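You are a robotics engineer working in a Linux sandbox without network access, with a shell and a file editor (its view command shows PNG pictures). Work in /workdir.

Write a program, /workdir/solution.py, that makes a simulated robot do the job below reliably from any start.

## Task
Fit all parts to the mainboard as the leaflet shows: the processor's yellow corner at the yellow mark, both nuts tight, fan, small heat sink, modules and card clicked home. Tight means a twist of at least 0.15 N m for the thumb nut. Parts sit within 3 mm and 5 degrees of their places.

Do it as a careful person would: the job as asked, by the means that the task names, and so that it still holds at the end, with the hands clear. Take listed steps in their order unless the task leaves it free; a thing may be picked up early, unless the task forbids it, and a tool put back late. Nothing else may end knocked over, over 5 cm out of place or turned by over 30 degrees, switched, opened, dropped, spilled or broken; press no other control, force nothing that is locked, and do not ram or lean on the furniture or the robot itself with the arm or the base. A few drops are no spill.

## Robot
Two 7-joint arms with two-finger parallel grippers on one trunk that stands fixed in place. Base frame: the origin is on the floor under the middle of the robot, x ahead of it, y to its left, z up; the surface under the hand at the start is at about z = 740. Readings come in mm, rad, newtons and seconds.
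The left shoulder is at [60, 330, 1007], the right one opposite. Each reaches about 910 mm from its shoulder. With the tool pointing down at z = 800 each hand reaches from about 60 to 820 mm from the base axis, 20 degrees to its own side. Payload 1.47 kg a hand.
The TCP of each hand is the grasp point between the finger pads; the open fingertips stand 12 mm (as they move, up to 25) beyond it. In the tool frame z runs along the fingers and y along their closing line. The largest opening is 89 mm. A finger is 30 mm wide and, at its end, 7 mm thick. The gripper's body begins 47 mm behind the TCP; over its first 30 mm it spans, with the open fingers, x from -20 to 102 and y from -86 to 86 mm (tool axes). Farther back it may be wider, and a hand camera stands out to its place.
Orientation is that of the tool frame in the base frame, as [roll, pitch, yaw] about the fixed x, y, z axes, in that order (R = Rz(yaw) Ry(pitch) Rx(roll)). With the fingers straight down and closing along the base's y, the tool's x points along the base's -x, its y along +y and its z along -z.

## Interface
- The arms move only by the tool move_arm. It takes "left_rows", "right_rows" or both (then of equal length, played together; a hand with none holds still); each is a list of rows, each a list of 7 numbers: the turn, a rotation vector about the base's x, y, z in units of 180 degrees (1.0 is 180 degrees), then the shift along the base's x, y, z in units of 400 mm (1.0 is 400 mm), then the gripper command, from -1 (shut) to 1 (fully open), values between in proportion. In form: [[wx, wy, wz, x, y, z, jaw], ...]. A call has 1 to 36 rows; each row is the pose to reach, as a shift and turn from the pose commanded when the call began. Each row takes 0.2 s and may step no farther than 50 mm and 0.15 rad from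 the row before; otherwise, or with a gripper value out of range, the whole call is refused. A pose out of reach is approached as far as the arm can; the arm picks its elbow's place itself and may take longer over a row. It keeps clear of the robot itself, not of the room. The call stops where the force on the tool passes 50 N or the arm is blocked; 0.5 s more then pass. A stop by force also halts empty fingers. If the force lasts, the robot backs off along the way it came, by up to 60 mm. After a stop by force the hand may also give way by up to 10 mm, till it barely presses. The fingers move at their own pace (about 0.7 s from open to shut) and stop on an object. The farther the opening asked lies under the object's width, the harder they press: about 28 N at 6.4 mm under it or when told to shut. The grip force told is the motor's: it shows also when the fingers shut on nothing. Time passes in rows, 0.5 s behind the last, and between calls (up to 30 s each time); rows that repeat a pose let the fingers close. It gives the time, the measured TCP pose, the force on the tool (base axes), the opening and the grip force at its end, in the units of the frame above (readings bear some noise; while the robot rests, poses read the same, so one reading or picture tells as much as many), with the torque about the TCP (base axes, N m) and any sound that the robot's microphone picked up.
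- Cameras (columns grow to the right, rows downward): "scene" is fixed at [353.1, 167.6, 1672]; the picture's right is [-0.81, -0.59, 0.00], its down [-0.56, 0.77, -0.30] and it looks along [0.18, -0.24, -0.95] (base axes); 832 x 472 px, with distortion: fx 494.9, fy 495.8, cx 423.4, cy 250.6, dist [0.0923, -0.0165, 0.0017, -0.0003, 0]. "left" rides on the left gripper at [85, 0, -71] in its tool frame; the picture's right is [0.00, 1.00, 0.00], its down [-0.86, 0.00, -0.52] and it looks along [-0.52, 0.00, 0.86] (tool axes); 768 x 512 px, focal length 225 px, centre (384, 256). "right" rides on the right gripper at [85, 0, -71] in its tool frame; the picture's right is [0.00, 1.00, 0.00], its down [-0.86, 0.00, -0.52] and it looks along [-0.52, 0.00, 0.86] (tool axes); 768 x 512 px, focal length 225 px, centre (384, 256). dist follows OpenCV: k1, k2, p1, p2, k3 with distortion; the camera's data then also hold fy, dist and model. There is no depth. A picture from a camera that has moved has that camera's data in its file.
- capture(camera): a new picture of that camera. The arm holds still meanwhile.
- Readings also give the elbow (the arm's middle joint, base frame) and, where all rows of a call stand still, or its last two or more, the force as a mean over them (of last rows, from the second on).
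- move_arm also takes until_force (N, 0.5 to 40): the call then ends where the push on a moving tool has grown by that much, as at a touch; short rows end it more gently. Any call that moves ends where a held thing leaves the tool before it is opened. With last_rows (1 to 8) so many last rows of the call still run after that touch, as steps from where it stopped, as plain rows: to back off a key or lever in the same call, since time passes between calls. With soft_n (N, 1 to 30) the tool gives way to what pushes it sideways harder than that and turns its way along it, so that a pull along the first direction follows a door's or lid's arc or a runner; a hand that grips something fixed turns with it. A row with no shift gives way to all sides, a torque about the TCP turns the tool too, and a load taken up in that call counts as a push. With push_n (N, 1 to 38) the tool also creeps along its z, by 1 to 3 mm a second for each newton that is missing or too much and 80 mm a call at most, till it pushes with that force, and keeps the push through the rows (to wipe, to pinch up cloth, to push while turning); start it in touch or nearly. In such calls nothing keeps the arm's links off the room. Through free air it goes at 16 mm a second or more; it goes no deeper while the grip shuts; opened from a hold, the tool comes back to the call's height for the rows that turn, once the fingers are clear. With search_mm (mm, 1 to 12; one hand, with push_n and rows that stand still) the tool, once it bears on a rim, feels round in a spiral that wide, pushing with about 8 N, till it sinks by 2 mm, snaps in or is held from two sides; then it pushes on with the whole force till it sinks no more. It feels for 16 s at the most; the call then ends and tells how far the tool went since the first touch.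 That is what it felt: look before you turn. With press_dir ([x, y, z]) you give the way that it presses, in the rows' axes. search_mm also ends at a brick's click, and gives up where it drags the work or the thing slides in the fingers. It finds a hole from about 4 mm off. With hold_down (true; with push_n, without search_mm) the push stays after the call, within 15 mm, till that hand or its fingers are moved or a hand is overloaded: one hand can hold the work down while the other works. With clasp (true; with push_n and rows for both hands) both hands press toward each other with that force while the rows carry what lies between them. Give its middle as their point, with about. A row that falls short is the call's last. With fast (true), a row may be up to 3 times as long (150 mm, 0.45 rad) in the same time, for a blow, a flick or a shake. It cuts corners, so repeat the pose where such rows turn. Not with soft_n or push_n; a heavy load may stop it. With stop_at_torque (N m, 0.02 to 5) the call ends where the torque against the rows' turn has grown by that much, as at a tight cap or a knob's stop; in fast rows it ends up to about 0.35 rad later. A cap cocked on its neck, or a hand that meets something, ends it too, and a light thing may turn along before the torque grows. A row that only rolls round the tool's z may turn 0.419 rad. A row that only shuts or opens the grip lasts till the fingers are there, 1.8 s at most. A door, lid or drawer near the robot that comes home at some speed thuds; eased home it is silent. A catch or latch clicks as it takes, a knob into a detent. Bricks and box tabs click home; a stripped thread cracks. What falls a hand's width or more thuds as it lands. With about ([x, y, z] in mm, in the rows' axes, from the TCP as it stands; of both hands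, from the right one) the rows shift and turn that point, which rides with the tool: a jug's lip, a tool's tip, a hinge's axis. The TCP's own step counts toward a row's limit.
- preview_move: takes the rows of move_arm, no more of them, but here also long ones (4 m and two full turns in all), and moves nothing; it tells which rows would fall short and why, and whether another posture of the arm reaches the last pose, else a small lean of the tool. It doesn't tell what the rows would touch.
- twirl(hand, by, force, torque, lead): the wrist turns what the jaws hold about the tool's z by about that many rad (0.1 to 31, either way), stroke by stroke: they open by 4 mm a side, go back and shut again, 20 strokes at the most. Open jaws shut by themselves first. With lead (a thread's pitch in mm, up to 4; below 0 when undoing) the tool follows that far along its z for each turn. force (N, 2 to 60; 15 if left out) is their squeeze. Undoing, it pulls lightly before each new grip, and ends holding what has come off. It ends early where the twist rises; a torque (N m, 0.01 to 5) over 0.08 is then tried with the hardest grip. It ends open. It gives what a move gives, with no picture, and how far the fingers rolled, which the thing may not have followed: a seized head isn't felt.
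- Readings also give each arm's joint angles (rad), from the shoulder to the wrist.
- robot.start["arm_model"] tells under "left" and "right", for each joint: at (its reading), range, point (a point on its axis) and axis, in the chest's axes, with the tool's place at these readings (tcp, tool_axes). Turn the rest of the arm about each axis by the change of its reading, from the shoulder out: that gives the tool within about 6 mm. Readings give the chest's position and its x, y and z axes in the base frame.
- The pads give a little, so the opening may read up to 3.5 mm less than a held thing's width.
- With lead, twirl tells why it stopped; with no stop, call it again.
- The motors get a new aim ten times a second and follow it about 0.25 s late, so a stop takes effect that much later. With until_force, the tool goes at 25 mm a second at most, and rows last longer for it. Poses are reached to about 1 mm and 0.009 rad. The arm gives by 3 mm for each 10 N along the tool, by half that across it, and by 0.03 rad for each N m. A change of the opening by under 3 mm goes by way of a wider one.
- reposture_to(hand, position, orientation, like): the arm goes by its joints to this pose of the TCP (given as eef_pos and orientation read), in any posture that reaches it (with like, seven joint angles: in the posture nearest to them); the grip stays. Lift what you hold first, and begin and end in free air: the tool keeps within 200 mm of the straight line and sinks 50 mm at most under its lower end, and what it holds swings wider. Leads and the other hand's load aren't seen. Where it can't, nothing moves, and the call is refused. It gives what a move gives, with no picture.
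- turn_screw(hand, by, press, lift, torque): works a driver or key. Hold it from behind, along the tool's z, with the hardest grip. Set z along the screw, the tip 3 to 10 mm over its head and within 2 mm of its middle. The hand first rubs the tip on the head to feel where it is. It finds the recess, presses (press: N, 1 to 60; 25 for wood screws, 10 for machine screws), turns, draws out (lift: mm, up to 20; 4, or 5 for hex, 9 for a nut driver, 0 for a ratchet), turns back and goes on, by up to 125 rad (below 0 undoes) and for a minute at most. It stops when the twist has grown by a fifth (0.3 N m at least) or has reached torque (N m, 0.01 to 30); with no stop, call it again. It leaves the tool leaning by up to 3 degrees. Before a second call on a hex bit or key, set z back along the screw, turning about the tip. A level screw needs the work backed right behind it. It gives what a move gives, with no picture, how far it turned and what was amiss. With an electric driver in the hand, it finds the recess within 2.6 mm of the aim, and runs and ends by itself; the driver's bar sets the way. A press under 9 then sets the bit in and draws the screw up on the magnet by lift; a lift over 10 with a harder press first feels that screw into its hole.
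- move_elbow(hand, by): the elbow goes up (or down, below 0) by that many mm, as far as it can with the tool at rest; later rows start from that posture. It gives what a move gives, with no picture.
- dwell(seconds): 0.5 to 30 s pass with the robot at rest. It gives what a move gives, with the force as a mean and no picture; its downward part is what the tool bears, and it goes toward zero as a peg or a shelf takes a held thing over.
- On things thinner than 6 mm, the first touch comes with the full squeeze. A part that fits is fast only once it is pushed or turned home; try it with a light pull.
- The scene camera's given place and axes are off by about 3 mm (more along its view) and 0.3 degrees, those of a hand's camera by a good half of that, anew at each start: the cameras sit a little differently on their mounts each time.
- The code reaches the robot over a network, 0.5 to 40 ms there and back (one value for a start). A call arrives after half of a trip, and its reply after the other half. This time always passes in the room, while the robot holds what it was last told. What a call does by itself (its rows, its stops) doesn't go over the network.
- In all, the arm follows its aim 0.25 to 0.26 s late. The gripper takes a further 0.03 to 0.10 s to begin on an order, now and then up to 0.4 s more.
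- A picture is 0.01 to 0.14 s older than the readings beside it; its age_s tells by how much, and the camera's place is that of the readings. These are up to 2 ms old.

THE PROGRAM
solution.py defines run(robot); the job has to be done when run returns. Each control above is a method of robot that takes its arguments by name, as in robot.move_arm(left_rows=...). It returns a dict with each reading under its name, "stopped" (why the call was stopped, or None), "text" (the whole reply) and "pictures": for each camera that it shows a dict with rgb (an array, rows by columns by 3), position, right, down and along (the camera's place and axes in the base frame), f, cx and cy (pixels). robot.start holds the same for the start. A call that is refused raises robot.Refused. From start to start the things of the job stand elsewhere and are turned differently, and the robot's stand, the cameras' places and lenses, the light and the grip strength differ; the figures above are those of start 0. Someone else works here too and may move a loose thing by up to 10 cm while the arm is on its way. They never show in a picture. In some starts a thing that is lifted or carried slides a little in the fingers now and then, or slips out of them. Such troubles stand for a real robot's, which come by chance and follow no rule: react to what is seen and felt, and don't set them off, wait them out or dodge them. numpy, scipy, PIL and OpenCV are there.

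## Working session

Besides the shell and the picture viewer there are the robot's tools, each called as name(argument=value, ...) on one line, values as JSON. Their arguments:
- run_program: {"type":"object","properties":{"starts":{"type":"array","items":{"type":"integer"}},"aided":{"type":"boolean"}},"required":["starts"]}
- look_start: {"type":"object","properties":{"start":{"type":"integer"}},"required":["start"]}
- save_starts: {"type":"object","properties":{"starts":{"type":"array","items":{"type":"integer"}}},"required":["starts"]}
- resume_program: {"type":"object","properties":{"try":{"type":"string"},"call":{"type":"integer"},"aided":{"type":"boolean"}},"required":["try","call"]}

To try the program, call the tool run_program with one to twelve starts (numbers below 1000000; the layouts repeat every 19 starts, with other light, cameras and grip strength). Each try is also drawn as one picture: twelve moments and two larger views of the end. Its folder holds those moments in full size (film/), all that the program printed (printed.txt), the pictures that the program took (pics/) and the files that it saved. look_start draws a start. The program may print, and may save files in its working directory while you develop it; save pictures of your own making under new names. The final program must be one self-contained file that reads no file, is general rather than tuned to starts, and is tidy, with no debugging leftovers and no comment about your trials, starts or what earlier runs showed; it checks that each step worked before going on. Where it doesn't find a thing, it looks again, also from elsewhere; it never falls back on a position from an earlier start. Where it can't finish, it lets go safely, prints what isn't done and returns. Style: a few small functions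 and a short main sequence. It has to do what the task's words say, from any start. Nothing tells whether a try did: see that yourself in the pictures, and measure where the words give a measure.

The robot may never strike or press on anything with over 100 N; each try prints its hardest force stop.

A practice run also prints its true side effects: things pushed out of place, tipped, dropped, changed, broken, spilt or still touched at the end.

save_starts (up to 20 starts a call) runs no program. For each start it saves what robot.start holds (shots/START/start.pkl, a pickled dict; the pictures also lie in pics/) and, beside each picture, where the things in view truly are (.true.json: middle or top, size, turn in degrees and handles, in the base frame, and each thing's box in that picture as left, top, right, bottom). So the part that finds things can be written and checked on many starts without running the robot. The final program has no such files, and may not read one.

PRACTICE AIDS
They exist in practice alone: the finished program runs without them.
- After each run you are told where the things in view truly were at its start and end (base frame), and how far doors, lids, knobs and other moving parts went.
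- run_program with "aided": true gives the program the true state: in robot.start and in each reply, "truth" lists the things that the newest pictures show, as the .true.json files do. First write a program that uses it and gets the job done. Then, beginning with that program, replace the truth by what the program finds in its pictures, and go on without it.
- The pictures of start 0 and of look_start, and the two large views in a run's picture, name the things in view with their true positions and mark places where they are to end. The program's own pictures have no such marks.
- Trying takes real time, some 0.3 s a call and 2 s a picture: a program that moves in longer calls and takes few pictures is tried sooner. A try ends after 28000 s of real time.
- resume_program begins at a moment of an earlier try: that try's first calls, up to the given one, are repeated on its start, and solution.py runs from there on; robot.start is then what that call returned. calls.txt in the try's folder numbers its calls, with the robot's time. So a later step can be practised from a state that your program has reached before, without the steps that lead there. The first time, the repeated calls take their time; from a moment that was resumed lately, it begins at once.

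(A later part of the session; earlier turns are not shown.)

run_program(starts=[120,121,122,123,124,125,126,127], aided=true)

```text
start 120: the program ran to its end; ended at 787 s after 338 calls; force stops 0; side effects: none; picture: runs/018_start120/film.png
truly, at the start (base frame, mm): mainboard middle [600.0, -29.0, 762.0], turned -86.0 degrees; processor middle [421.0, -209.0, 761.0], turned -80.0 degrees; large heat sink middle [659.0, -221.0, 755.0], turned -137.0 degrees; clock cell middle [471.0, -198.0, 758.0], turned -80.0 degrees; thumb nut middle [422.0, -264.0, 764.0], turned -80.0 degrees; thumb nut middle [467.0, -256.0, 764.0], turned -80.0 degrees; processor fan middle [734.0, 161.0, 747.0], turned 95.0 degrees; small heat sink middle [741.0, 25.0, 749.0], turned 78.0 degrees; flash module middle [521.0, -216.0, 767.0], turned -80.0 degrees; video card middle [484.0, 118.0, 777.0], turned -3.0 degrees; memory module middle [488.0, 190.0, 764.0], turned -3.0 degrees; memory module middle [486.0, 155.0, 764.0], turned -3.0 degrees; card holder middle [486.0, 156.0, 749.0], turned -93.0 degrees; parts holder middle [468.0, -225.0, 751.0], turned -80.0 degrees; blue lead middle [468.0, -373.0, 742.0]; large red button middle [508.0, 410.0, 755.0], turned -90.0 degrees
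truly, at the end (base frame, mm): mainboard middle [600.0, -29.0, 762.0], turned -86.0 degrees; large heat sink middle [618.0, -27.0, 782.0], turned -85.0 degrees; clock cell middle [439.0, 98.0, 742.0], turned -154.0 degrees; thumb nut middle [422.0, -264.0, 764.0], turned -80.0 degrees; thumb nut middle [467.0, -256.0, 764.0], turned -80.0 degrees; processor fan middle [618.0, -27.0, 800.0], turned -176.0 degrees; small heat sink middle [580.0, 36.0, 766.0], turned 94.0 degrees; flash module middle [662.0, -92.0, 776.0], turned -86.0 degrees; video card middle [484.0, 118.0, 777.0], turned -3.0 degrees; memory module middle [488.0, 190.0, 764.0], turned -3.0 degrees; memory module middle [486.0, 155.0, 764.0], turned -3.0 degrees; blue lead middle [468.0, -373.0, 742.0]; parts holder middle [468.0, -225.0, 751.0], turned -80.0 degrees; large red button middle [508.0, 410.0, 755.0], turned -90.0 degrees; blue plug middle [591.0, -334.0, 746.0], turned -90.0 degrees; large green button middle [568.0, 410.0, 755.0], turned -90.0 degrees

start 121: the program ran to its end; ended at 525 s after 272 calls; force stops 0; side effects: none; picture: runs/018_start121/film.png
truly, at the start (base frame, mm): mainboard middle [588.0, -37.0, 762.0], turned -91.0 degrees; processor middle [445.0, -191.0, 761.0], turned -98.0 degrees; large heat sink middle [680.0, -214.0, 755.0], turned 79.0 degrees; clock cell middle [497.0, -196.0, 758.0], turned -98.0 degrees; thumb nut middle [430.0, -244.0, 764.0], turned -98.0 degrees; thumb nut middle [476.0, -250.0, 764.0], turned -98.0 degrees; processor fan middle [699.0, 161.0, 747.0], turned -7.0 degrees; small heat sink middle [657.0, 86.0, 749.0], turned -74.0 degrees; flash module middle [539.0, -228.0, 767.0], turned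 -98.0 degrees; video card middle [528.0, 103.0, 777.0], turned -9.0 degrees; memory module middle [539.0, 175.0, 764.0], turned -9.0 degrees; memory module middle [534.0, 140.0, 764.0], turned -9.0 degrees; blue plug middle [590.0, -334.0, 746.0], turned -90.0 degrees; blue plug middle [590.0, -412.0, 746.0], turned -90.0 degrees; parts holder middle [486.0, -221.0, 751.0], turned -98.0 degrees; blue lead middle [467.0, -373.0, 742.0]
truly, at the end (base frame, mm): mainboard middle [588.0, -37.0, 762.0], turned -91.0 degrees; large heat sink middle [606.0, -37.0, 782.0], turned 89.0 degrees; clock cell middle [647.0, 31.0, 766.0], turned -91.0 degrees; thumb nut middle [431.0, -243.0, 764.0], turned -98.0 degrees; thumb nut middle [477.0, -250.0, 764.0], turned -98.0 degrees; processor fan middle [606.0, -37.0, 800.0], turned 89.0 degrees; small heat sink middle [574.0, 30.0, 766.0], turned -91.0 degrees; flash module middle [645.0, -105.0, 776.0], turned -91.0 degrees; video card middle [528.0, 103.0, 777.0], turned -9.0 degrees; memory module middle [539.0, 175.0, 764.0], turned -9.0 degrees; memory module middle [534.0, 140.0, 764.0], turned -9.0 degrees; blue lead middle [467.0, -373.0, 742.0]; large red button middle [508.0, 410.0, 755.0], turned -90.0 degrees; parts holder middle [487.0, -221.0, 751.0], turned -98.0 degrees; large blue button middle [508.0, 470.0, 755.0], turned -90.0 degrees; large green button middle [568.0, 410.0, 755.0], turned -90.0 degrees

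start 122: the program ran to its end; ended at 894 s after 398 calls; force stops 0; side effects: none; picture: runs/018_start122/film.png
truly, at the start (base frame, mm): mainboard middle [662.0, 80.0, 762.0], turned -92.0 degrees; processor middle [539.0, -97.0, 761.0], turned -71.0 degrees; large heat sink middle [781.0, -74.0, 755.0], turned -163.0 degrees; clock cell middle [588.0, -78.0, 758.0], turned -71.0 degrees; thumb nut middle [549.0, -150.0, 764.0], turned -71.0 degrees; thumb nut middle [592.0, -136.0, 764.0], turned -71.0 degrees; processor fan middle [788.0, 231.0, 747.0], turned -162.0 degrees; small heat sink middle [723.0, 213.0, 749.0], turned 179.0 degrees; flash module middle [640.0, -88.0, 767.0], turned -71.0 degrees; video card middle [597.0, 219.0, 777.0], turned -8.0 degrees; memory module middle [607.0, 291.0, 764.0], turned -8.0 degrees; memory module middle [602.0, 256.0, 764.0], turned -8.0 degrees; parts holder middle [589.0, -105.0, 751.0], turned -71.0 degrees; card holder middle [602.0, 257.0, 749.0], turned -98.0 degrees; blue lead middle [568.0, -273.0, 742.0]; blue plug middle [691.0, -234.0, 746.0], turned -90.0 degrees
truly, at the end (base frame, mm): mainboard middle [662.0, 80.0, 762.0], turned -92.0 degrees; large heat sink middle [679.0, 80.0, 782.0], turned -92.0 degrees; clock cell middle [722.0, 145.0, 766.0], turned -92.0 degrees; thumb nut middle [549.0, -150.0, 764.0], turned -71.0 degrees; thumb nut middle [593.0, -135.0, 764.0], turned -71.0 degrees; processor fan middle [679.0, 80.0, 800.0], turned 178.0 degrees; small heat sink middle [650.0, 146.0, 766.0], turned 178.0 degrees; flash module middle [717.0, 9.0, 776.0], turned -92.0 degrees; video card middle [597.0, 219.0, 777.0], turned -8.0 degrees; memory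 module middle [607.0, 291.0, 764.0], turned -8.0 degrees; memory module middle [602.0, 256.0, 764.0], turned -8.0 degrees; blue lead middle [568.0, -273.0, 742.0]; red lead middle [567.0, -387.0, 742.0]; card holder middle [602.0, 257.0, 749.0], turned -98.0 degrees; blue plug middle [691.0, -312.0, 746.0], turned -90.0 degrees; red plug middle [691.0, -348.0, 746.0], turned -90.0 degrees

start 123: the program ran to its end; ended at 896 s after 340 calls; force stops 0; side effects: none; picture: runs/018_start123/film.png
truly, at the start (base frame, mm): mainboard middle [624.0, 24.0, 762.0], turned -92.0 degrees; processor middle [504.0, -170.0, 761.0], turned -97.0 degrees; large heat sink middle [711.0, -166.0, 755.0], turned 38.0 degrees; clock cell middle [556.0, -174.0, 758.0], turned -97.0 degrees; thumb nut middle [489.0, -223.0, 764.0], turned -97.0 degrees; thumb nut middle [535.0, -228.0, 764.0], turned -97.0 degrees; processor fan middle [744.0, 211.0, 747.0], turned 102.0 degrees; small heat sink middle [791.0, -11.0, 749.0], turned 158.0 degrees; flash module middle [598.0, -205.0, 767.0], turned -97.0 degrees; video card middle [613.0, 175.0, 777.0], turned -1.0 degrees; memory module middle [614.0, 248.0, 764.0], turned -1.0 degrees; memory module middle [614.0, 213.0, 764.0], turned -1.0 degrees; card holder middle [614.0, 214.0, 749.0], turned -91.0 degrees; large red button middle [558.0, 460.0, 755.0], turned -90.0 degrees; parts holder middle [545.0, -199.0, 751.0], turned -97.0 degrees; large green button middle [618.0, 460.0, 755.0], turned -90.0 degrees
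truly, at the end (base frame, mm): mainboard middle [624.0, 24.0, 762.0], turned -92.0 degrees; large heat sink middle [642.0, 24.0, 782.0], turned 88.0 degrees; clock cell middle [617.0, -13.0, 765.0], turned 84.0 degrees; thumb nut middle [490.0, -223.0, 764.0], turned -97.0 degrees; thumb nut middle [535.0, -228.0, 764.0], turned -97.0 degrees; processor fan middle [642.0, 24.0, 800.0], turned 178.0 degrees; small heat sink middle [611.0, 91.0, 766.0], turned 178.0 degrees; flash module middle [680.0, -45.0, 776.0], turned -92.0 degrees; video card middle [613.0, 175.0, 777.0], turned -1.0 degrees; memory module middle [614.0, 248.0, 764.0], turned -1.0 degrees; memory module middle [614.0, 213.0, 764.0], turned -1.0 degrees; blue lead middle [518.0, -323.0, 742.0]; red lead middle [517.0, -437.0, 742.0]; parts holder middle [545.0, -199.0, 751.0], turned -97.0 degrees; large red button middle [558.0, 460.0, 755.0], turned -90.0 degrees; blue plug middle [641.0, -284.0, 746.0], turned -90.0 degrees

start 124: the program ran to its end; ended at 403 s after 206 calls; force stops 0; side effects: none; picture: runs/018_start124/film.png
truly, at the start (base frame, mm): mainboard middle [597.0, 58.0, 762.0], turned -86.0 degrees; processor middle [504.0, -94.0, 761.0], turned -84.0 degrees; large heat sink middle [756.0, 6.0, 755.0], turned 107.0 degrees; clock cell middle [556.0, -87.0, 758.0], turned -84.0 degrees; thumb nut middle [502.0, -149.0, 764.0], turned -84.0 degrees; thumb nut middle [548.0, -144.0, 764.0], turned -84.0 degrees; processor fan middle [771.0, 231.0, 747.0], turned 26.0 degrees; small heat sink middle [783.0, 167.0, 749.0], turned 2.0 degrees; flash module middle [604.0, -108.0, 767.0], turned -84.0 degrees; video card middle [601.0, 214.0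, 777.0], turned -8.0 degrees; memory module middle [611.0, 286.0, 764.0], turned -8.0 degrees; memory module middle [606.0, 251.0, 764.0], turned -8.0 degrees; parts holder middle [551.0, -114.0, 751.0], turned -84.0 degrees; card holder middle [606.0, 252.0, 749.0], turned -98.0 degrees; large red button middle [558.0, 510.0, 755.0], turned -90.0 degrees; large green button middle [618.0, 510.0, 755.0], turned -90.0 degrees
truly, at the end (base frame, mm): mainboard middle [597.0, 58.0, 762.0], turned -86.0 degrees; large heat sink middle [615.0, 59.0, 782.0], turned 94.0 degrees; clock cell middle [650.0, 129.0, 766.0], turned -86.0 degrees; thumb nut middle [502.0, -149.0, 764.0], turned -84.0 degrees; thumb nut middle [548.0, -144.0, 764.0], turned -84.0 degrees; processor fan middle [615.0, 59.0, 800.0], turned 94.0 degrees; small heat sink middle [577.0, 123.0, 766.0], turned 4.0 degrees; flash module middle [660.0, -6.0, 776.0], turned -86.0 degrees; video card middle [601.0, 214.0, 777.0], turned -8.0 degrees; memory module middle [611.0, 286.0, 764.0], turned -8.0 degrees; memory module middle [606.0, 251.0, 764.0], turned -8.0 degrees; blue lead middle [518.0, -273.0, 742.0]; red lead middle [517.0, -387.0, 742.0]; card holder middle [606.0, 252.0, 749.0], turned -98.0 degrees; blue plug middle [641.0, -312.0, 746.0], turned -90.0 degrees; red plug middle [641.0, -348.0, 746.0], turned -90.0 degrees

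start 125: the program ran to its end; ended at 508 s after 230 calls; force stops 0; side effects: none; picture: runs/018_start125/film.png
truly, at the start (base frame, mm): mainboard middle [597.0, -83.0, 762.0], turned -98.0 degrees; processor middle [423.0, -249.0, 761.0], turned -96.0 degrees; large heat sink middle [739.0, -269.0, 755.0], turned -98.0 degrees; clock cell middle [474.0, -252.0, 758.0], turned -96.0 degrees; thumb nut middle [409.0, -302.0, 764.0], turned -96.0 degrees; thumb nut middle [455.0, -307.0, 764.0], turned -96.0 degrees; processor fan middle [733.0, 116.0, 747.0], turned 38.0 degrees; small heat sink middle [753.0, -22.0, 749.0], turned 71.0 degrees; flash module middle [518.0, -282.0, 767.0], turned -96.0 degrees; video card middle [581.0, 59.0, 777.0], turned -4.0 degrees; memory module middle [586.0, 132.0, 764.0], turned -4.0 degrees; memory module middle [584.0, 97.0, 764.0], turned -4.0 degrees; parts holder middle [464.0, -277.0, 751.0], turned -96.0 degrees; card holder middle [584.0, 97.0, 749.0], turned -94.0 degrees; large red button middle [508.0, 360.0, 755.0], turned -90.0 degrees; large green button middle [568.0, 360.0, 755.0], turned -90.0 degrees
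truly, at the end (base frame, mm): mainboard middle [597.0, -83.0, 762.0], turned -98.0 degrees; large heat sink middle [615.0, -86.0, 782.0], turned -98.0 degrees; clock cell middle [645.0, -26.0, 757.0], turned -79.0 degrees; thumb nut middle [410.0, -302.0, 764.0], turned -96.0 degrees; thumb nut middle [455.0, -307.0, 764.0], turned -96.0 degrees; processor fan middle [615.0, -86.0, 800.0], turned 82.0 degrees; small heat sink middle [591.0, -16.0, 766.0], turned 82.0 degrees; flash module middle [645.0, -158.0, 776.0], turned -98.0 degrees; video card middle [581.0, 59.0, 777.0], turned -4.0 degrees; memory module middle [586.0, 132.0, 764.0], turned -4.0 degrees; memory module middle [584.0, 97.0, 764.0], turned -4.0 degrees; parts holder middle [464.0, -277.0, 751.0], turned -96.0 degrees; blue lead middle [468.0, -423.0, 742.0]; blue plug middle [591.0, -384.0, 746.0], turned -90.0 degrees; large white button middle [628.0, 360.0, 755.0], turned -90.0 degrees; red lead middle [467.0, -537.0, 742.0]

start 126: the program ran to its end; ended at 1484 s after 604 calls; force stops 0; side effects: none; picture: runs/018_start126/film.png
truly, at the start (base frame, mm): mainboard middle [566.0, -16.0, 762.0], turned -90.0 degrees; processor middle [457.0, -175.0, 761.0], turned -78.0 degrees; large heat sink middle [676.0, -199.0, 755.0], turned -92.0 degrees; clock cell middle [508.0, -162.0, 758.0], turned -78.0 degrees; thumb nut middle [460.0, -230.0, 764.0], turned -78.0 degrees; thumb nut middle [505.0, -220.0, 764.0], turned -78.0 degrees; processor fan middle [732.0, 124.0, 747.0], turned 153.0 degrees; small heat sink middle [736.0, 17.0, 749.0], turned -45.0 degrees; flash module middle [558.0, -179.0, 767.0], turned -78.0 degrees; video card middle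 [521.0, 105.0, 777.0], turned -3.0 degrees; memory module middle [525.0, 178.0, 764.0], turned -3.0 degrees; memory module middle [523.0, 143.0, 764.0], turned -3.0 degrees; parts holder middle [505.0, -190.0, 751.0], turned -78.0 degrees; card holder middle [523.0, 144.0, 749.0], turned -93.0 degrees; blue lead middle [468.0, -373.0, 742.0]; blue plug middle [591.0, -334.0, 746.0], turned -90.0 degrees
truly, at the end (base frame, mm): mainboard middle [566.0, -16.0, 762.0], turned -90.0 degrees; large heat sink middle [585.0, -16.0, 782.0], turned -90.0 degrees; clock cell middle [624.0, 52.0, 766.0], turned 90.0 degrees; thumb nut middle [461.0, -230.0, 764.0], turned -78.0 degrees; thumb nut middle [506.0, -220.0, 764.0], turned -78.0 degrees; processor fan middle [585.0, -16.0, 800.0], turned -90.0 degrees; small heat sink middle [551.0, 50.0, 766.0], turned 1.0 degrees; flash module middle [624.0, -84.0, 776.0], turned -89.0 degrees; video card middle [521.0, 105.0, 777.0], turned -3.0 degrees; memory module middle [525.0, 178.0, 764.0], turned -3.0 degrees; memory module middle [523.0, 143.0, 764.0], turned -3.0 degrees; blue lead middle [468.0, -373.0, 742.0]; parts holder middle [505.0, -190.0, 751.0], turned -78.0 degrees; blue plug middle [591.0, -334.0, 746.0], turned -90.0 degrees; red lead middle [467.0, -487.0, 742.0]; blue plug middle [591.0, -412.0, 746.0], turned -90.0 degrees

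start 127: the program ran to its end; ended at 691 s after 289 calls; force stops 0; side effects: none; picture: runs/018_start127/film.png
truly, at the start (base frame, mm): mainboard middle [550.0, -37.0, 762.0], turned -94.0 degrees; processor middle [499.0, -203.0, 761.0], turned -82.0 degrees; large heat sink middle [712.0, -212.0, 755.0], turned 175.0 degrees; clock cell middle [550.0, -194.0, 758.0], turned -82.0 degrees; thumb nut middle [498.0, -257.0, 764.0], turned -82.0 degrees; thumb nut middle [544.0, -251.0, 764.0], turned -82.0 degrees; processor fan middle [730.0, 156.0, 747.0], turned 87.0 degrees; small heat sink middle [605.0, 147.0, 749.0], turned -134.0 degrees; flash module middle [599.0, -213.0, 767.0], turned -82.0 degrees; video card middle [465.0, 106.0, 777.0], turned 5.0 degrees; memory module middle [460.0, 179.0, 764.0], turned 5.0 degrees; memory module middle [462.0, 144.0, 764.0], turned 5.0 degrees; parts holder middle [546.0, -221.0, 751.0], turned -82.0 degrees; card holder middle [462.0, 144.0, 749.0], turned -85.0 degrees; blue lead middle [468.0, -373.0, 742.0]; blue plug middle [591.0, -334.0, 746.0], turned -90.0 degrees
truly, at the end (base frame, mm): mainboard middle [550.0, -37.0, 762.0], turned -94.0 degrees; large heat sink middle [568.0, -38.0, 782.0], turned -94.0 degrees; clock cell middle [620.0, -146.0, 742.0], turned -166.0 degrees; thumb nut middle [499.0, -257.0, 764.0], turned -83.0 degrees; thumb nut middle [544.0, -251.0, 764.0], turned -83.0 degrees; processor fan middle [568.0, -38.0, 800.0], turned 176.0 degrees; small heat sink middle [539.0, 30.0, 766.0], turned -94.0 degrees; flash module middle [603.0, -109.0, 776.0], turned -93.0 degrees; video card middle [465.0, 106.0, 777.0], turned 5.0 degrees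; memory module middle [460.0, 179.0, 764.0], turned 5.0 degrees; memory module middle [462.0, 144.0, 764.0], turned 5.0 degrees; blue lead middle [468.0, -373.0, 742.0]; large red button middle [508.0, 410.0, 755.0], turned -90.0 degrees; parts holder middle [547.0, -221.0, 751.0], turned -83.0 degrees; large blue button middle [508.0, 470.0, 755.0], turned -90.0 degrees; large green button middle [568.0, 410.0, 755.0], turned -90.0 degrees
```

```bash
cd /workdir; cat > dev/ev.sh <<'E'
#!/bin/bash
# usage: ev.sh RUN pattern [starts]: events of a run
r=$1; p=$2; shift; shift
for d in $(ls -dv /workdir/runs/${r}_start*); do s=${d##*start}; if [ $# -gt 0 ] && [[ ! " $* " =~ " $s " ]]; then continue; fi
echo "== $s"; grep -n -E 'RESULT|^  plan' $d/log.txt | grep -E "$p" | sed -E 's/ *RESULT //; s/ thumb nut/ nut/; s/ heat sink//; s/clock //; s/ module//; s/slipped out of the fingers/slip/; s/truth-est/Δ/; s/ +/ /g' | cut -c1-170; done
E
chmod +x dev/ev.sh; dev/ev.sh 018 'cell|stopped|lost|untangle'
```

```text
== 120
284: plan cell 12.2 [r 5.5 w3 tip [-0. -2. 0.] tilt 0 st 356 tw -82] [r 6.7 w3 tip [-0. -2. 0.] tilt 0 st 625 tw -62]
296:induced cell 3 12
300:lost the cell slip
344:found cell [806.3 -39.6 759.3] yaw -150.0 tilt [ 8.7 -152.6] 0.99 Δ [-365.6 137.1 -16.8] yaw -154.0 tilt 90
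346: plan cell 45.7 [r 23.3 w20 tip [-11. 0. 7.9] tilt 38 st 596 tw -36] [l 8.4 w3 tip [11. 8.1 0. ] tilt 0 st 577 tw -61]
394:found cell [687. 21.1 751.4] yaw 72.7 tilt [-87.4 -17.2] 0.46 Δ [-247.6 76.3 -5.9] yaw -154.0 tilt 90
395: plan cell 32.1 [l 17.0 w3 tip [17.4 3.7 -0. ] tilt 5 st 631 tw -60] [l 15.1 w3 tip [17.4 3.7 -0. ] tilt 5 st 588 tw -59]
474:found cell [691. -53.5 746.4] yaw -178.6 tilt [ 0.2 -84.1] 0.61 Δ [-252.2 152.1 -5.4] yaw -154.0 tilt 90
475: plan cell 80.0
476:shove cell 15.4 [704.5 -31. 779.9] yaw -96.4 tilt [ 0. 180.] [689.5 -57. 779.9] yaw -96.4 tilt [ 0. 180.]
480:lost the cell had to be pushed free
556:found cell [ 680.9 -113. 750. ] yaw 35.6 tilt [ 17.6 136.9] 0.61 Δ [-242.1 211. -8. ] yaw -154.0 tilt 90
558: plan cell 80.0
559:stopped Trouble("the cell lies out of the fingers' reach") 
== 121
6:untangle [ 2.86 -0.62 -2.16 1.46 -0.52 1.34 -0.91]
278: plan cell 12.1 [r 5.3 w3 tip [ 1.5 -1.8 0. ] tilt 5 st 372 tw -68] [r 6.8 w3 tip [ 1.5 -1.8 0. ] tilt 5 st 601 tw -60]
288:induced cell 2 5
291:lost the cell slip
335:found cell [ 497.6 -196.2 758. ] yaw -4.1 tilt [ 67.3 -72.2] 1.11 parts holder Δ [-0.6 0.2 -0. ] yaw -98.0 tilt 45
337: plan cell 12.1 [r 5.3 w3 tip [-1.5 1.8 -0. ] tilt 5 st 373 tw -68] [r 6.8 w3 tip [-1.5 1.8 -0. ] tilt 5 st 601 tw -61]
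349:induced cell 2 11
353:lost the cell slip
397:found cell [ 498.2 -196.5 757.9] yaw -82.4 tilt [ 89.3 -12.3] 1.12 parts holder Δ [-0.2 -0.5 0.1] yaw -98.0 tilt 43
399: plan cell 12.1 [r 5.5 w3 tip [-0. -2. 0.] tilt 0 st 383 tw -65] [r 6.6 w3 tip [-0. -2. 0.] tilt 0 st 614 tw -58]
434:insert cell [ 0. 0.4 -1.3] False
== 122
108:lost the large slip
365: plan cell 13.1 [l 6.1 w3 tip [ 1.8 -1.5 0. ] tilt 5 st 572 tw -36] [l 7.0 w3 tip [ 1.8 -1.5 0. ] tilt 5 st 607 tw -80]
378:induced cell 7 11
381:lost the cell slip
426:found cell [690.7 75.8 809.3] yaw 114.7 tilt [ 0.1 177.2] 0.91 Δ [ 0.2 0.2 -0.3] yaw -85.0 tilt 90
428: plan cell 39.1 [r 15.7 w20 tip [12. 0. -3.6] tilt 18 st 608 tw 9] [l 9.4 w3 tip [-14.1 -11.3 0. ] tilt 0 st 609 tw -78]
439:induced cell 20 23
442:lost the cell slip
492:found cell [473.2 23.1 749.1] yaw 107.3 tilt [-52.6 9.6] 0.59 Δ [ 4.3 1. -7.3] yaw 137.0 tilt 90
494: plan cell 16.4 [l 9.4 w3 tip [ 1.5 -1.8 0. ] tilt 37 st 573 tw -56] [l 7.0 w3 tip [ 1.5 -1.8 0. ] tilt 5 st 619 tw -73]
544:found cell [474.3 22.5 742.9] yaw -11.5 tilt [ 35.5 -44.3] 0.56 Δ [ 1.2 1.2 -2.1] yaw 137.0 tilt 90
545: plan cell 17.4 [l 9.7 w3 tip [ 3.7 -3.1 0. ] tilt 32 st 540 tw -46] [l 7.6 w3 tip [ 3.7 -3.1 0. ] tilt 5 st 608 tw -80]
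594:found cell [477.1 23.8 741. ] yaw 90.3 tilt [ -0.2 -175.5] 0.79 Δ [0.9 0.2 0.9] yaw 137.0 tilt 90
595: plan cell 36.7 [r 14.0 w20 tip [-12.2 0. -1.3] tilt 4 st 474 tw 84] [l 8.8 w3 tip [13.5 8.2 0. ] tilt 5 st 615 tw -75]
651:insert cell [ 0.7 1.3 -3.6] False
== 123
275: plan cell 13.2 [l 6.4 w3 tip [ 1.8 -1.5 0. ] tilt 5 st 617 tw -54] [l 6.8 w3 tip [ 1.8 -1.5 0. ] tilt 5 st 585 tw -74]
287:induced cell 5 12
290:lost the cell slip
337:found cell [854.9 -17.5 760.5] yaw -9.3 tilt [-11.1 140.2] 1.02 Δ [-237.7 4.3 4.6] yaw 84.0 tilt 135
339: plan cell 48.6 [r 24.7 w20 tip [-13.8 0. -1.4] tilt 53 st 629 tw 22] [l 9.2 w3 tip [14.1 11.3 -0. ] tilt 0 st 587 tw -72]
419:found cell [ 849.8 -130.9 761.7] yaw -55.3 tilt [ 9.1 152.1] 1.20 Δ [-232.8 117.9 3.3] yaw 84.0 tilt 135
420: plan cell 43.0 [r 20.4 w20 tip [-12.6 0. 1.2] tilt 32 st 604 tw 36] [l 8.6 w3 tip [13.5 8.2 -0. ] tilt 5 st 596 tw -69]
499:found cell [ 847.9 -130.1 759.9] yaw 78.6 tilt [ -1.1 170.3] 0.74 Δ [-231. 116.9 5.3] yaw 84.0 tilt 135
500: plan cell 42.9 [r 20.4 w20 tip [7.7 0. 6.2] tilt 32 st 602 tw 32] [l 8.5 w3 tip [-11. -8.1 -0. ] tilt 0 st 588 tw -72]
511:lost the fingers missed the cell
586:found cell [854.2 -18.7 766.3] yaw -103.9 tilt [ 4.9 -161.4] 0.86 Δ [-236.4 6.5 -2.4] yaw 84.0 tilt 135
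588: plan cell 44.5 [r 21.9 w20 tip [-8.5 0. 4.9] tilt 47 st 620 tw 74] [l 8.6 w3 tip [13.5 8.2 -0. ] tilt 5 st 596 tw -69]
634:found cell [687.1 108.7 745.1] yaw 91.7 tilt [ 6.6 90. ] 0.45 Δ [ -70.1 -121.6 20. ] yaw 84.0 tilt 135
635: plan cell 80.0
636:stopped Trouble("the cell lies out of the fingers' reach") 
== 124
273: plan cell 12.6 [l 6.1 w3 tip [ 1.8 -1.5 0. ] tilt 5 st 556 tw -46] [l 6.6 w3 tip [ 1.8 -1.5 0. ] tilt 5 st 539 tw -70]
292:induced cell 2 3
295:lost the cell slip
339:found cell [649.8 129.5 766.5] yaw 62.6 tilt [ 30.9 -109.5] 1.09 mainboard Δ [ 0.2 -0.5 -0.5] yaw -86.0 tilt 14
== 125
260: plan cell 11.9 [r 5.2 w3 tip [ 1.5 -1.8 0. ] tilt 5 st 340 tw -77] [r 6.7 w3 tip [ 1.5 -1.8 0. ] tilt 5 st 588 tw -58]
271:induced cell 11 12
274:lost the cell slip
319:found cell [650.8 -15.2 762.1] yaw 175.9 tilt [ -2.5 137.5] 1.04 Δ [ 0.2 0.2 -0.1] yaw -29.0 tilt 84
321: plan cell 49.4 [l 27.8 w20 tip [10.6 0. 6.9] tilt 24 st 651 tw 160] [r 7.3 w3 tip [-4.8 0.4 0. ] tilt 5 st 588 tw -58]
338:lost the fingers missed the cell
384:found cell [644.5 -25.7 757. ] yaw 85.8 tilt [ -0.1 177.2] 1.44 Δ [ 0.5 -0.4 0. ] yaw -79.0 tilt 90
386: plan cell 80.0
387:stopped Trouble("the cell lies out of the fingers' reach") 
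== 126
278: plan cell 12.3 [r 5.8 w3 tip [ 2. -0. 0.] tilt 0 st 403 tw -81] [r 6.6 w3 tip [ 2. -0. 0.] tilt 0 st 606 tw -56]
289:induced cell 1 5
292:lost the cell slip
336:found cell [ 508.3 -162.8 757.9] yaw -104.0 tilt [88.3 19.9] 1.07 parts holder Δ [-0.3 0.8 0.1] yaw -78.0 tilt 0
338: plan cell 12.3 [r 5.8 w3 tip [-0. -2. 0.] tilt 0 st 404 tw -81] [r 6.6 w3 tip [-0. -2. 0.] tilt 0 st 606 tw -56]
350:induced cell 9 11
353:lost the cell slip
401:found cell [694.1 58.4 742. ] yaw -161.3 tilt [ 0.2 173.2] 0.86 Δ [-0.1 -0.4 -0. ] yaw -155.0 tilt 90
403: plan cell 36.4 [l 13.8 w20 tip [12.2 0. -1.3] tilt 4 st 605 tw 42] [r 8.6 w3 tip [-13.5 -8.2 -0. ] tilt 5 st 601 tw -58]
421:lost the fingers missed the cell
498:found cell [809.8 -44. 777.6] yaw -128.9 tilt [ -0.1 -177.9] 0.62 Δ [-108.8 93.1 -35.6] yaw -173.0 tilt 90
500: plan cell 39.7 [r 17.9 w20 tip [-9.3 0. 9.1] tilt 28 st 599 tw 20] [l 7.2 w3 tip [4.8 0.4 0. ] tilt 5 st 543 tw -67]
548:found cell [700.6 48.7 740.9] yaw -177.2 tilt [ 1. 172.1] 0.86 Δ [0.4 0.2 1.1] yaw -173.0 tilt 90
549: plan cell 40.1 [l 17.5 w20 tip [-9.1 0. 1.4] tilt 3 st 614 tw 70] [r 8.6 w3 tip [13.5 8.2 -0. ] tilt 5 st 601 tw -58]
567:lost the fingers missed the cell
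611:found cell [811.2 -40.8 776.2] yaw -50.8 tilt [ 12.3 145.9] 0.73 Δ [-101.6 82.8 -33.8] yaw -172.0 tilt 90
613: plan cell 41.0 [r 18.6 w20 tip [-13.1 0. 3.6] tilt 38 st 582 tw 51] [l 8.4 w3 tip [13.5 8.2 -0. ] tilt 5 st 557 tw -62]
660:found cell [709.1 41.5 740.9] yaw 30.2 tilt [ -0.8 -169.1] 0.84 Δ [-0.1 0.5 1. ] yaw -172.0 tilt 90
661: plan cell 48.6 [l 25.3 w20 tip [ 9. 0. -1.7] tilt 3 st 646 tw -83] [r 9.2 w3 tip [-14.1 11.3 0. ] tilt 0 st 596 tw -57]
680:lost the fingers missed the cell
724:found cell [812.8 -39.3 775.7] yaw 179.0 tilt [ 1.1 -131.1] 0.73 Δ [-118.9 83.2 -33.7] yaw -177.0 tilt 90
726: plan cell 41.7 [r 19.2 w20 tip [-13.1 0. 3.6] tilt 39 st 590 tw 49] [l 8.4 w3 tip [13.5 8.2 -0. ] tilt 5 st 557 tw -62]
773:found cell [694.2 44. 741.3] yaw 179.4 tilt [ 0.3 176.2] 0.85 Δ [-0.3 -0.1 0.1] yaw -177.0 tilt 90
774: plan cell 36.3 [l 13.8 w20 tip [-12. 0. 1.] tilt 3 st 617 tw 22] [r 8.5 w3 tip [11. 8.1 -0. ] tilt 0 st 613 tw -55]
792:lost the fingers missed the cell
868:found cell [804.1 48.9 747. ] yaw 146.1 tilt [ -3.7 -144.7] 0.58 Δ [-111.2 -21.9 -5. ] yaw 177.0 tilt 90
870: plan cell 49.4 [l 26.9 w20 tip [-12. 0. 1.] tilt 36 st 589 tw -17] [r 8.4 w3 tip [11. -8.1 0. ] tilt 0 st 598 tw -57]
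880:lost the fingers missed the cell
922:found cell [819. -40.4 775.5] yaw -23.4 tilt [ 10.3 133.4] 0.78 Δ [-126. 67.4 -33.5] yaw 177.0 tilt 90
924: plan cell 43.3 [r 20.9 w20 tip [-12.6 0. 1.2] tilt 39 st 598 tw 39] [l 8.4 w3 tip [13.5 8.2 -0. ] tilt 5 st 557 tw -62]
970:found cell [693.3 26.9 741.6] yaw -60.4 tilt [ -0.2 -176.9] 0.81 Δ [-0.2 0.2 0.5] yaw 177.0 tilt 90
971: plan cell 36.5 [l 14.0 w20 tip [-12.2 0. -1.3] tilt 5 st 616 tw 10] [r 8.6 w3 tip [13.5 8.2 0. ] tilt 5 st 601 tw -58]
1022:insert cell [0.2 0.5 0.4] False
== 127
283: plan cell 12.4 [r 5.9 w3 tip [-0. -2. 0.] tilt 0 st 434 tw -82] [r 6.4 w3 tip [-0. -2. 0.] tilt 0 st 582 tw -54]
294:induced cell 2 10
297:lost the cell slip
344:found cell [ 618.8 -152.7 756.6] yaw -178.3 tilt [ -12.1 -146.6] 0.66 Δ [ 1.3 6.6 -14.1] yaw -166.0 tilt 90
346: plan cell 18.3 [l 10.6 w3 tip [-2.5 5.2 -0. ] tilt 42 st 593 tw -16] [l 7.7 w3 tip [-2.5 5.2 -0. ] tilt 5 st 542 tw 112]
432:found cell [ 621.8 -152.8 757.7] yaw -0.4 tilt [ 45.3 -12. ] 0.62 Δ [ -1.8 6.8 -15.6] yaw -166.0 tilt 90
433: plan cell 18.0 [l 10.7 w3 tip [-2.5 -5.2 0. ] tilt 45 st 592 tw -11] [l 7.3 w3 tip [-2.5 -5.2 0. ] tilt 5 st 567 tw -61]
517:found cell [ 632.2 -118.7 741.5] yaw 81.6 tilt [ -5.2 125.7] 0.57 Δ [-12. -27.8 2.9] yaw -166.0 tilt 90
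518: plan cell 80.0
519:stopped Trouble("the cell lies out of the fingers' reach") 
```

```bash
cd /workdir; sed -n '403,421p;971,1022p' runs/018_start126/log.txt | sed -E 's/ q7 .*st [0-9]+//; s/clock //' | cut -c1-170; sed -n '630,656p' runs/018_start122/log.txt | sed -E 's/ q7 .*st [0-9]+//; s/clock //'| cut -c1-170
```

```text
  plan cell 36.4 [l 13.8 w20 tip [12.2  0.  -1.3] tilt 4 st 605 tw 42] [r 8.6 w3 tip [-13.5  -8.2  -0. ] tilt 5 st 601 tw -58]
  #266 530s l cross n25  at [698.8  63.6 812. ] e [-2.2  0.2  0.3] [-0.   0.   0.2] f [-0.   0.1 -0. ] w 30.7  
  #268 look v040
  judge cell [694.1  58.7 742. ] yaw -161.1 tilt [  0.2 173.3] moved [ 0.1 -0.3  0.  -0.   0.   0. ] edges 0.59 like 1.00
      truth-est [-0.1 -0.7  0. ] yaw -155.0 tilt 90
  #270 533s l take n2  at [700.9  62.9 789.7] e [-1.5 -0.6 -2. ] [0.  0.  0.2] f [-0.  -0.2 -0.1] w 30.7  
  #271 535s l take n8 {'until_force': 5} at [704.7  63.6 767.4] e [0.6 0.5 0.6] [0.  0.  0.2] f [-0.8 -0.2  0.1] w 30.7  
  #272 535s l take n1  at [703.6  63.  766.8] e [-0.1  0.2  0.4] [ 0.  -0.1  0.1] f [-0.1 -0.6  0.3] w 30.7  
  #273 536s l take n1  at [704.2  62.8 768.2] e [ 0.6 -0.1  1.6] [ 0.  -0.   0.1] f [-0.2  0.2  1.9] w 0.0  
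  #274 537s l take n1  at [704.1  63.1 766.9] e [ 0.2  0.3 -0.3] [ 0.1 -0.1  0. ] f [ 0.3 -0.4  1.4] w 30.9  
  #275 538s l take n2 {'until_force': 5} at [705.1  62.6 766.3] e [ 1.  -0.5  0.8] [ 0.1 -0.  -0.3] f [-0.7 -0.3  3.1] w 31.1  
  #276 539s l take n1  at [704.8  62.7 766.4] e [ 1.2 -0.6  1.4] [-0.   0.  -0.2] f [1.9 1.1 3.2] w 30.8  
  #277 540s l take n1  at [704.4  63.1 767.9] e [0.3 0.  2.3] [-0.1  0.1 -0.1] f [-0.5  1.5  6.4] w 0.0  
  #278 542s l take n1  at [704.1  63.  768. ] e [-0.1 -0.1  1.5] [ 0.  -0.1 -0.1] f [-0.2  0.1  1.1] w 30.9  
  #279 542s l let_go n1  at [704.2  62.9 768.1] e [ 0.  -0.2  1. ] [ 0.  0. -0.] f [0.1 0.4 0.2] w 30.9  
  #281 545s l let_go n4  at [701.3  64.9 793.5] e [-0.8  1.5 -3.9] [ 0.  0. -0.] f [-0.3 -0.2  0. ] w 30.9  
        joints [ 0.4   0.93 -0.01  1.17 -0.01  0.98  0.73] text 
  #282 546s l let_go n2  at [699.9  65.2 808.6] e [-0.4  0.1  0.1] [0. 0. 0.] f [-0.1  0.2  0.6] w 30.9  
  RESULT lost the fingers missed the cell
  plan cell 36.5 [l 14.0 w20 tip [-12.2   0.   -1.3] tilt 5 st 616 tw 10] [r 8.6 w3 tip [13.5  8.2  0. ] tilt 5 st 601 tw -58]
  #558 1419s l cross n21  at [701.8  21.7 814.4] e [ 2.2 -3.9  3. ] [0.1 0.1 0.2] f [ 0.1 -0.1 -0.2] w 30.9  
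        joints [ 0.39  0.98  0.1   1.02 -0.11  1.06  0.23] text 
  #560 look v109
  judge cell [693.9  27.  741.4] yaw -15.5 tilt [  -0.  -174.8] moved [-0.6  0.4  0.1 -0.  -0.  -0. ] edges 0.74 like 1.00
      truth-est [-0.9 -0.   0.6] yaw 177.0 tilt 90
  #562 1422s l take n2  at [702.1  25.5 789.5] e [ 0.3  0.3 -1.8] [0.1 0.  0.2] f [-0. -0.  0.] w 30.9  
  #563 1424s l take n8 {'until_force': 5} at [701.5  26.3 765.9] e [-2.3  1.8 -0.5] [ 0.2  0.  -0.3] f [-0.8 -0.4  3.2] w 31.1  
  #564 1425s l take n1  at [704.1  24.8 766. ] e [-1.   1.4 -0.8] [ 0.3 -0.1 -0.2] f [-1.5  1.7  2.5] w 31.1  
  #565 1426s l take n1  at [705.   25.2 766.4] e [ 0.3  1.2 -0.1] [-0.1  0.1  0. ] f [-0.1  1.3  3. ] w 19.9  
  #566 1427s l pick n5  at [704.1  25.3 785. ] e [-0.7  0.8 -1.4] [-0.1 -0.1  0. ] f [-0.3  0.7  0. ] w 19.9  
  #568 1432s l cross n13  at [506.   19.8 869. ] e [ 2.3  2.6 -2. ] [ 0.1 -0.1  0. ] f [ 0.2  0.  -0.1] w 19.9  
        joints [-0.22  0.36  0.64  2.13  0.99  0.71 -0.42] text 
  #569 1439s r cross n32  at [385.4 -53.1 953.5] e [ 1.   0.9 -0.2] [-0.  0.  0.] f [ 0.  -0.1 -0.1] w 14.1  
  #570 1440s r hand_over n4  at [443.3 -14.9 890.7] e [ 0.7 -0.5  0.9] [-0.1 -0.  -0. ] f [-0.1 -0.1  0.2] w 14.1  
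  #572 look v110
  #574 look v111
  judge cell [489.9   4.3 854.4] yaw 1.4 tilt [  -8.2 -152.9] moved [ 2.7  0.5 -1.   0.  -0.4  0.1] edges 0.59 like 1.00
  judge cell [492.6   1.7 851.7] yaw 1.9 tilt [  -8.7 -152.1] moved [-0.1 -2.3 -0.6  0.1  0.2 -0.2] edges 0.28 like 1.00
     held truth-est [ 1.1 -1.3 -0.4] yaw -176.0 tilt 46
  #575 1444s r take n2  at [446.6  -9.8 883.5] e [ 0.4 -1.  -0.1] [0.1 0.1 0.3] f [-0.4  0.6 -0.4] w 14.1  
  #576 1446s r take n8 {'until_force': 5} at [460.    2.5 866.8] e [-1.5  0.9 -0. ] [ 0.2  0.1 -0.3] f [-0.6 -0.1 -0.8] w 14.1  
  #577 1446s r take n1  at [461.    2.4 867. ] e [-1.5  1.3  0.1] [ 0.2  0.  -0.2] f [0.  0.7 0. ] w 14.1  
  #578 1448s r take n1  at [460.5   1.7 866. ] e [-1.4  0.1 -0.9] [-0.2 -0.3 -0.1] f [ 0.  -0.8  0.3] w 3.3  
  #579 1448s l let_go n1  at [505.7  19.5 869.1] e [-0.3 -0.3  0.1] [-0.4  0.1  0.2] f [0.1 0.3 0.5] w 25.2  
  #581 1451s l let_go n4  at [506.2  40.2 890.5] e [-1.4 -1.6  1.3] [-0.2  0.   0.1] f [ 0.1 -0.1 -0.1] w 25.2  
  #583 1453s l let_go n4  at [511.8 114.4 954.7] e [-0.9 -0.8 -2. ] [-0.1  0.   0.1] f [ 0.2  0.1 -0.2] w 25.2  
  #585 1457s l cross n10  at [397.  318.6 962.5] e [-3.  -1.4  2.5] [ 0.1 -0.  -0.2] f [-0.1 -0.  -0.2] w 25.2  
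        joints [-0.53 -0.52  0.5   2.48  0.26  1.14 -0.22] text 
  elbow [-1.85 -0.26  2.57  2.63  0.02 -0.54 -1.89] 1457.9 [ 0.8   0.79 -0.17 -0.27 -0.08 -0.14]
  #587 1462s r cross n19  at [624.   65.7 869.9] e [ 0.7 -0.5 -1.1] [ 0.  -0.1 -0. ] f [ 0.2 -0.1 -0.3] w 3.3  
  #589 look v112
  judge cell [624.1  51.9 841.2] yaw 0.5 tilt [-35.3 -84.8] moved [-0.3  0.7 -0.   0.  -0.   0. ] edges 0.42 like 1.00
  judge cell [624.1  50.1 839.2] yaw 0.4 tilt [-35.3 -84.9] moved [-0.2 -2.   0.  -0.   0.   0. ] edges 0.42 like 1.00
     held truth-est [-0.1 -1.7 -0.9] yaw 93.0 tilt 58
  judge mainboard [566.4 -16.3 740. ] yaw -89.5 tilt [-0. -0.] moved [ 0.1  0.6 -0.   0.  -0.   0.1] edges 0.71 like 0.56
      truth-est [-0.4  0.3 -0.5] yaw -90.0 tilt 0
  #590 1465s r line_up n3  at [624.1  65.3 817.1] e [ 0.4 -0.9 -0.9] [ 0.  -0.1  0.1] f [-1.1 -0.2 -0.4] w 3.3  
  #592 look v113
  judge cell [624.3  49.9 790. ] yaw 0.4 tilt [-35.2 -84.9] moved [ 0.  -1.6  0.  -0.  -0.   0. ] edges 0.54 like 1.00
  judge cell [624.3  51.8 784.2] yaw 0.5 tilt [-35.3 -84.8] moved [ 0.1  1.   0.   0.  -0.   0.1] edges 0.23 like 1.00
     held truth-est [-0.3 -0.9 -2. ] yaw 92.0 tilt 58
  judge mainboard [566.3 -16.5 740. ] yaw -89.6 tilt [-0. -0.] moved [ 0.1 -0.1  0.  -0.   0.  -0.1] edges 0.60 like 0.52
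      truth-est [-0.3  0.5 -0.5] yaw -90.0 tilt 0
  #593 1469s r insert n3 {'until_force': 4} at [624.4  66.8 808.5] e [ 0.6 -0.2  0.2] [ 0.  -0.1 -0. ] f [-0.2  0.1  0.2] w 3.3  
  #594 1471s r insert n11 {'until_force': 3} at [623.9  67.4 795.3] e [0.1 0.4 1.4] [ 0.  -0.1 -0. ] f [-0.4 -0.3 -0.2] w 3.3  
        rel [0.1 0.3 0.5]
  #595 1472s r press n1  at [624.   67.5 795.2] e [0.3 0.5 2. ] [ 0. -0. -0.] f [-1.2 -0.2  3.5] w 3.3  
        rel [0.2 0.4 0.4]
  #596 1473s r press n1  at [624.   67.6 795.2] e [0.3 0.6 2.4] [ 0.  -0.1  0.1] f [-1.9 -1.6  5.1] w 3.3  
        rel [0.2 0.5 0.4]
  RESULT insert cell [0.2 0.5 0.4] False
      truth-est [ 0.3  0.5 -0.5] yaw -92.0 tilt 0
  #377 870s l line_up n3  at [722.5 157.7 820.5] e [-0.3 -0.9 -0.6] [ 0.   0.2 -0.2] f [ 0.   0.  -0.2] w 3.2  
  #379 look v068
  judge cell [722.1 143.9 789.9] yaw -1.9 tilt [-34.9 -85. ] moved [ 0.2 -0.5  0.   0.1  0.  -0.6] edges 0.81 like 1.00
  judge cell [722.3 142.3 783.9] yaw -2.1 tilt [-35.2 -85.1] moved [-2.3 -0.3 -0.3 -0.  -0.1 -0.1] edges 0.74 like 1.00
     held truth-est [-0.1 -1.9  2.1] yaw -92.0 tilt 133
  judge mainboard [662.   79.5 740. ] yaw -92.1 tilt [-0. -0.] moved [-0.   0.3  0.  -0.   0.   0.2] edges 0.69 like 0.54
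      truth-est [-0.   0.5 -0.5] yaw -92.0 tilt 0
  #380 873s l insert n3 {'until_force': 4} at [722.6 159.2 812. ] e [-0.3 -0.1  0.2] [ 0.1  0.1 -0.1] f [-0.4 -0.9  0. ] w 3.2  
  #381 876s l insert n11 {'until_force': 3} at [723.6 159.9 797.4] e [ 0.7  0.6 -0. ] [-0.   0.1 -0.1] f [-0.1  0.7 -0.7] w 3.2  
        rel [ 0.7  0.5 -1. ]
  #382 876s l press n1  at [723.5 160.3 796.7] e [0.6 0.9 0.5] [ 0.1  0.1 -0.1] f [0.  0.2 0.3] w 3.2  
        rel [ 0.6  0.9 -1.7]
  #383 877s l press n1  at [723.1 160.5 795.9] e [0.3 1.2 0.7] [ 0.1 -0.  -0. ] f [0.2 2.1 0.1] w 3.2  
        rel [ 0.2  1.1 -2.5]
  #384 878s l press n1  at [723.3 160.7 794.9] e [0.5 1.3 0.6] [ 0.  -0.1 -0.1] f [-0.4  3.2  4. ] w 3.2  
        rel [ 0.5  1.4 -3.5]
  #385 878s l press n1  at [723.3 160.7 794.8] e [0.6 1.3 1.5] [ 0.  -0.1  0.1] f [-0.5  3.8  2.2] w 3.2  
        rel [ 0.4  1.4 -3.6]
  #386 879s l press n1  at [723.5 160.6 794.8] e [0.8 1.1 2.1] [ 0.  -0.  -0.1] f [-1.7  5.7  6.3] w 3.2  
        rel [ 0.7  1.3 -3.6]
  RESULT insert cell [ 0.7  1.3 -3.6] False
  #387 880s l unload n1  at [723.6 160.6 794.9] e [ 0.7  0.2 -0.5] [ 0.  -0.1 -0.1] f [-0.5  5.4  3.4] w 3.2  
  #388 881s l unload n1  at [723.4 160.6 794.9] e [ 0.3 -0.3 -1.3] [ 0.1 -0.1 -0. ] f [1.  4.3 2.3] w 3.2  
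  #389 881s l unload n1  at [723.3 160.6 794.9] e [-0.  -0.5 -1.5] [-0.   0.1 -0. ] f [1.5 3.8 0.5] w 3.2  
  #390 882s l unload n1  at [723.2 160.6 794.9] e [-0.2 -0.6 -1. ] [-0.  0. -0.] f [1.2 3.2 0.2] w 3.2  
  #391 883s l unload n1  at [723.2 160.6 794.9] e [-0.2 -0.6 -0.7] [-0.  0. -0.] f [1.5 2.7 0.4] w 3.2  
```

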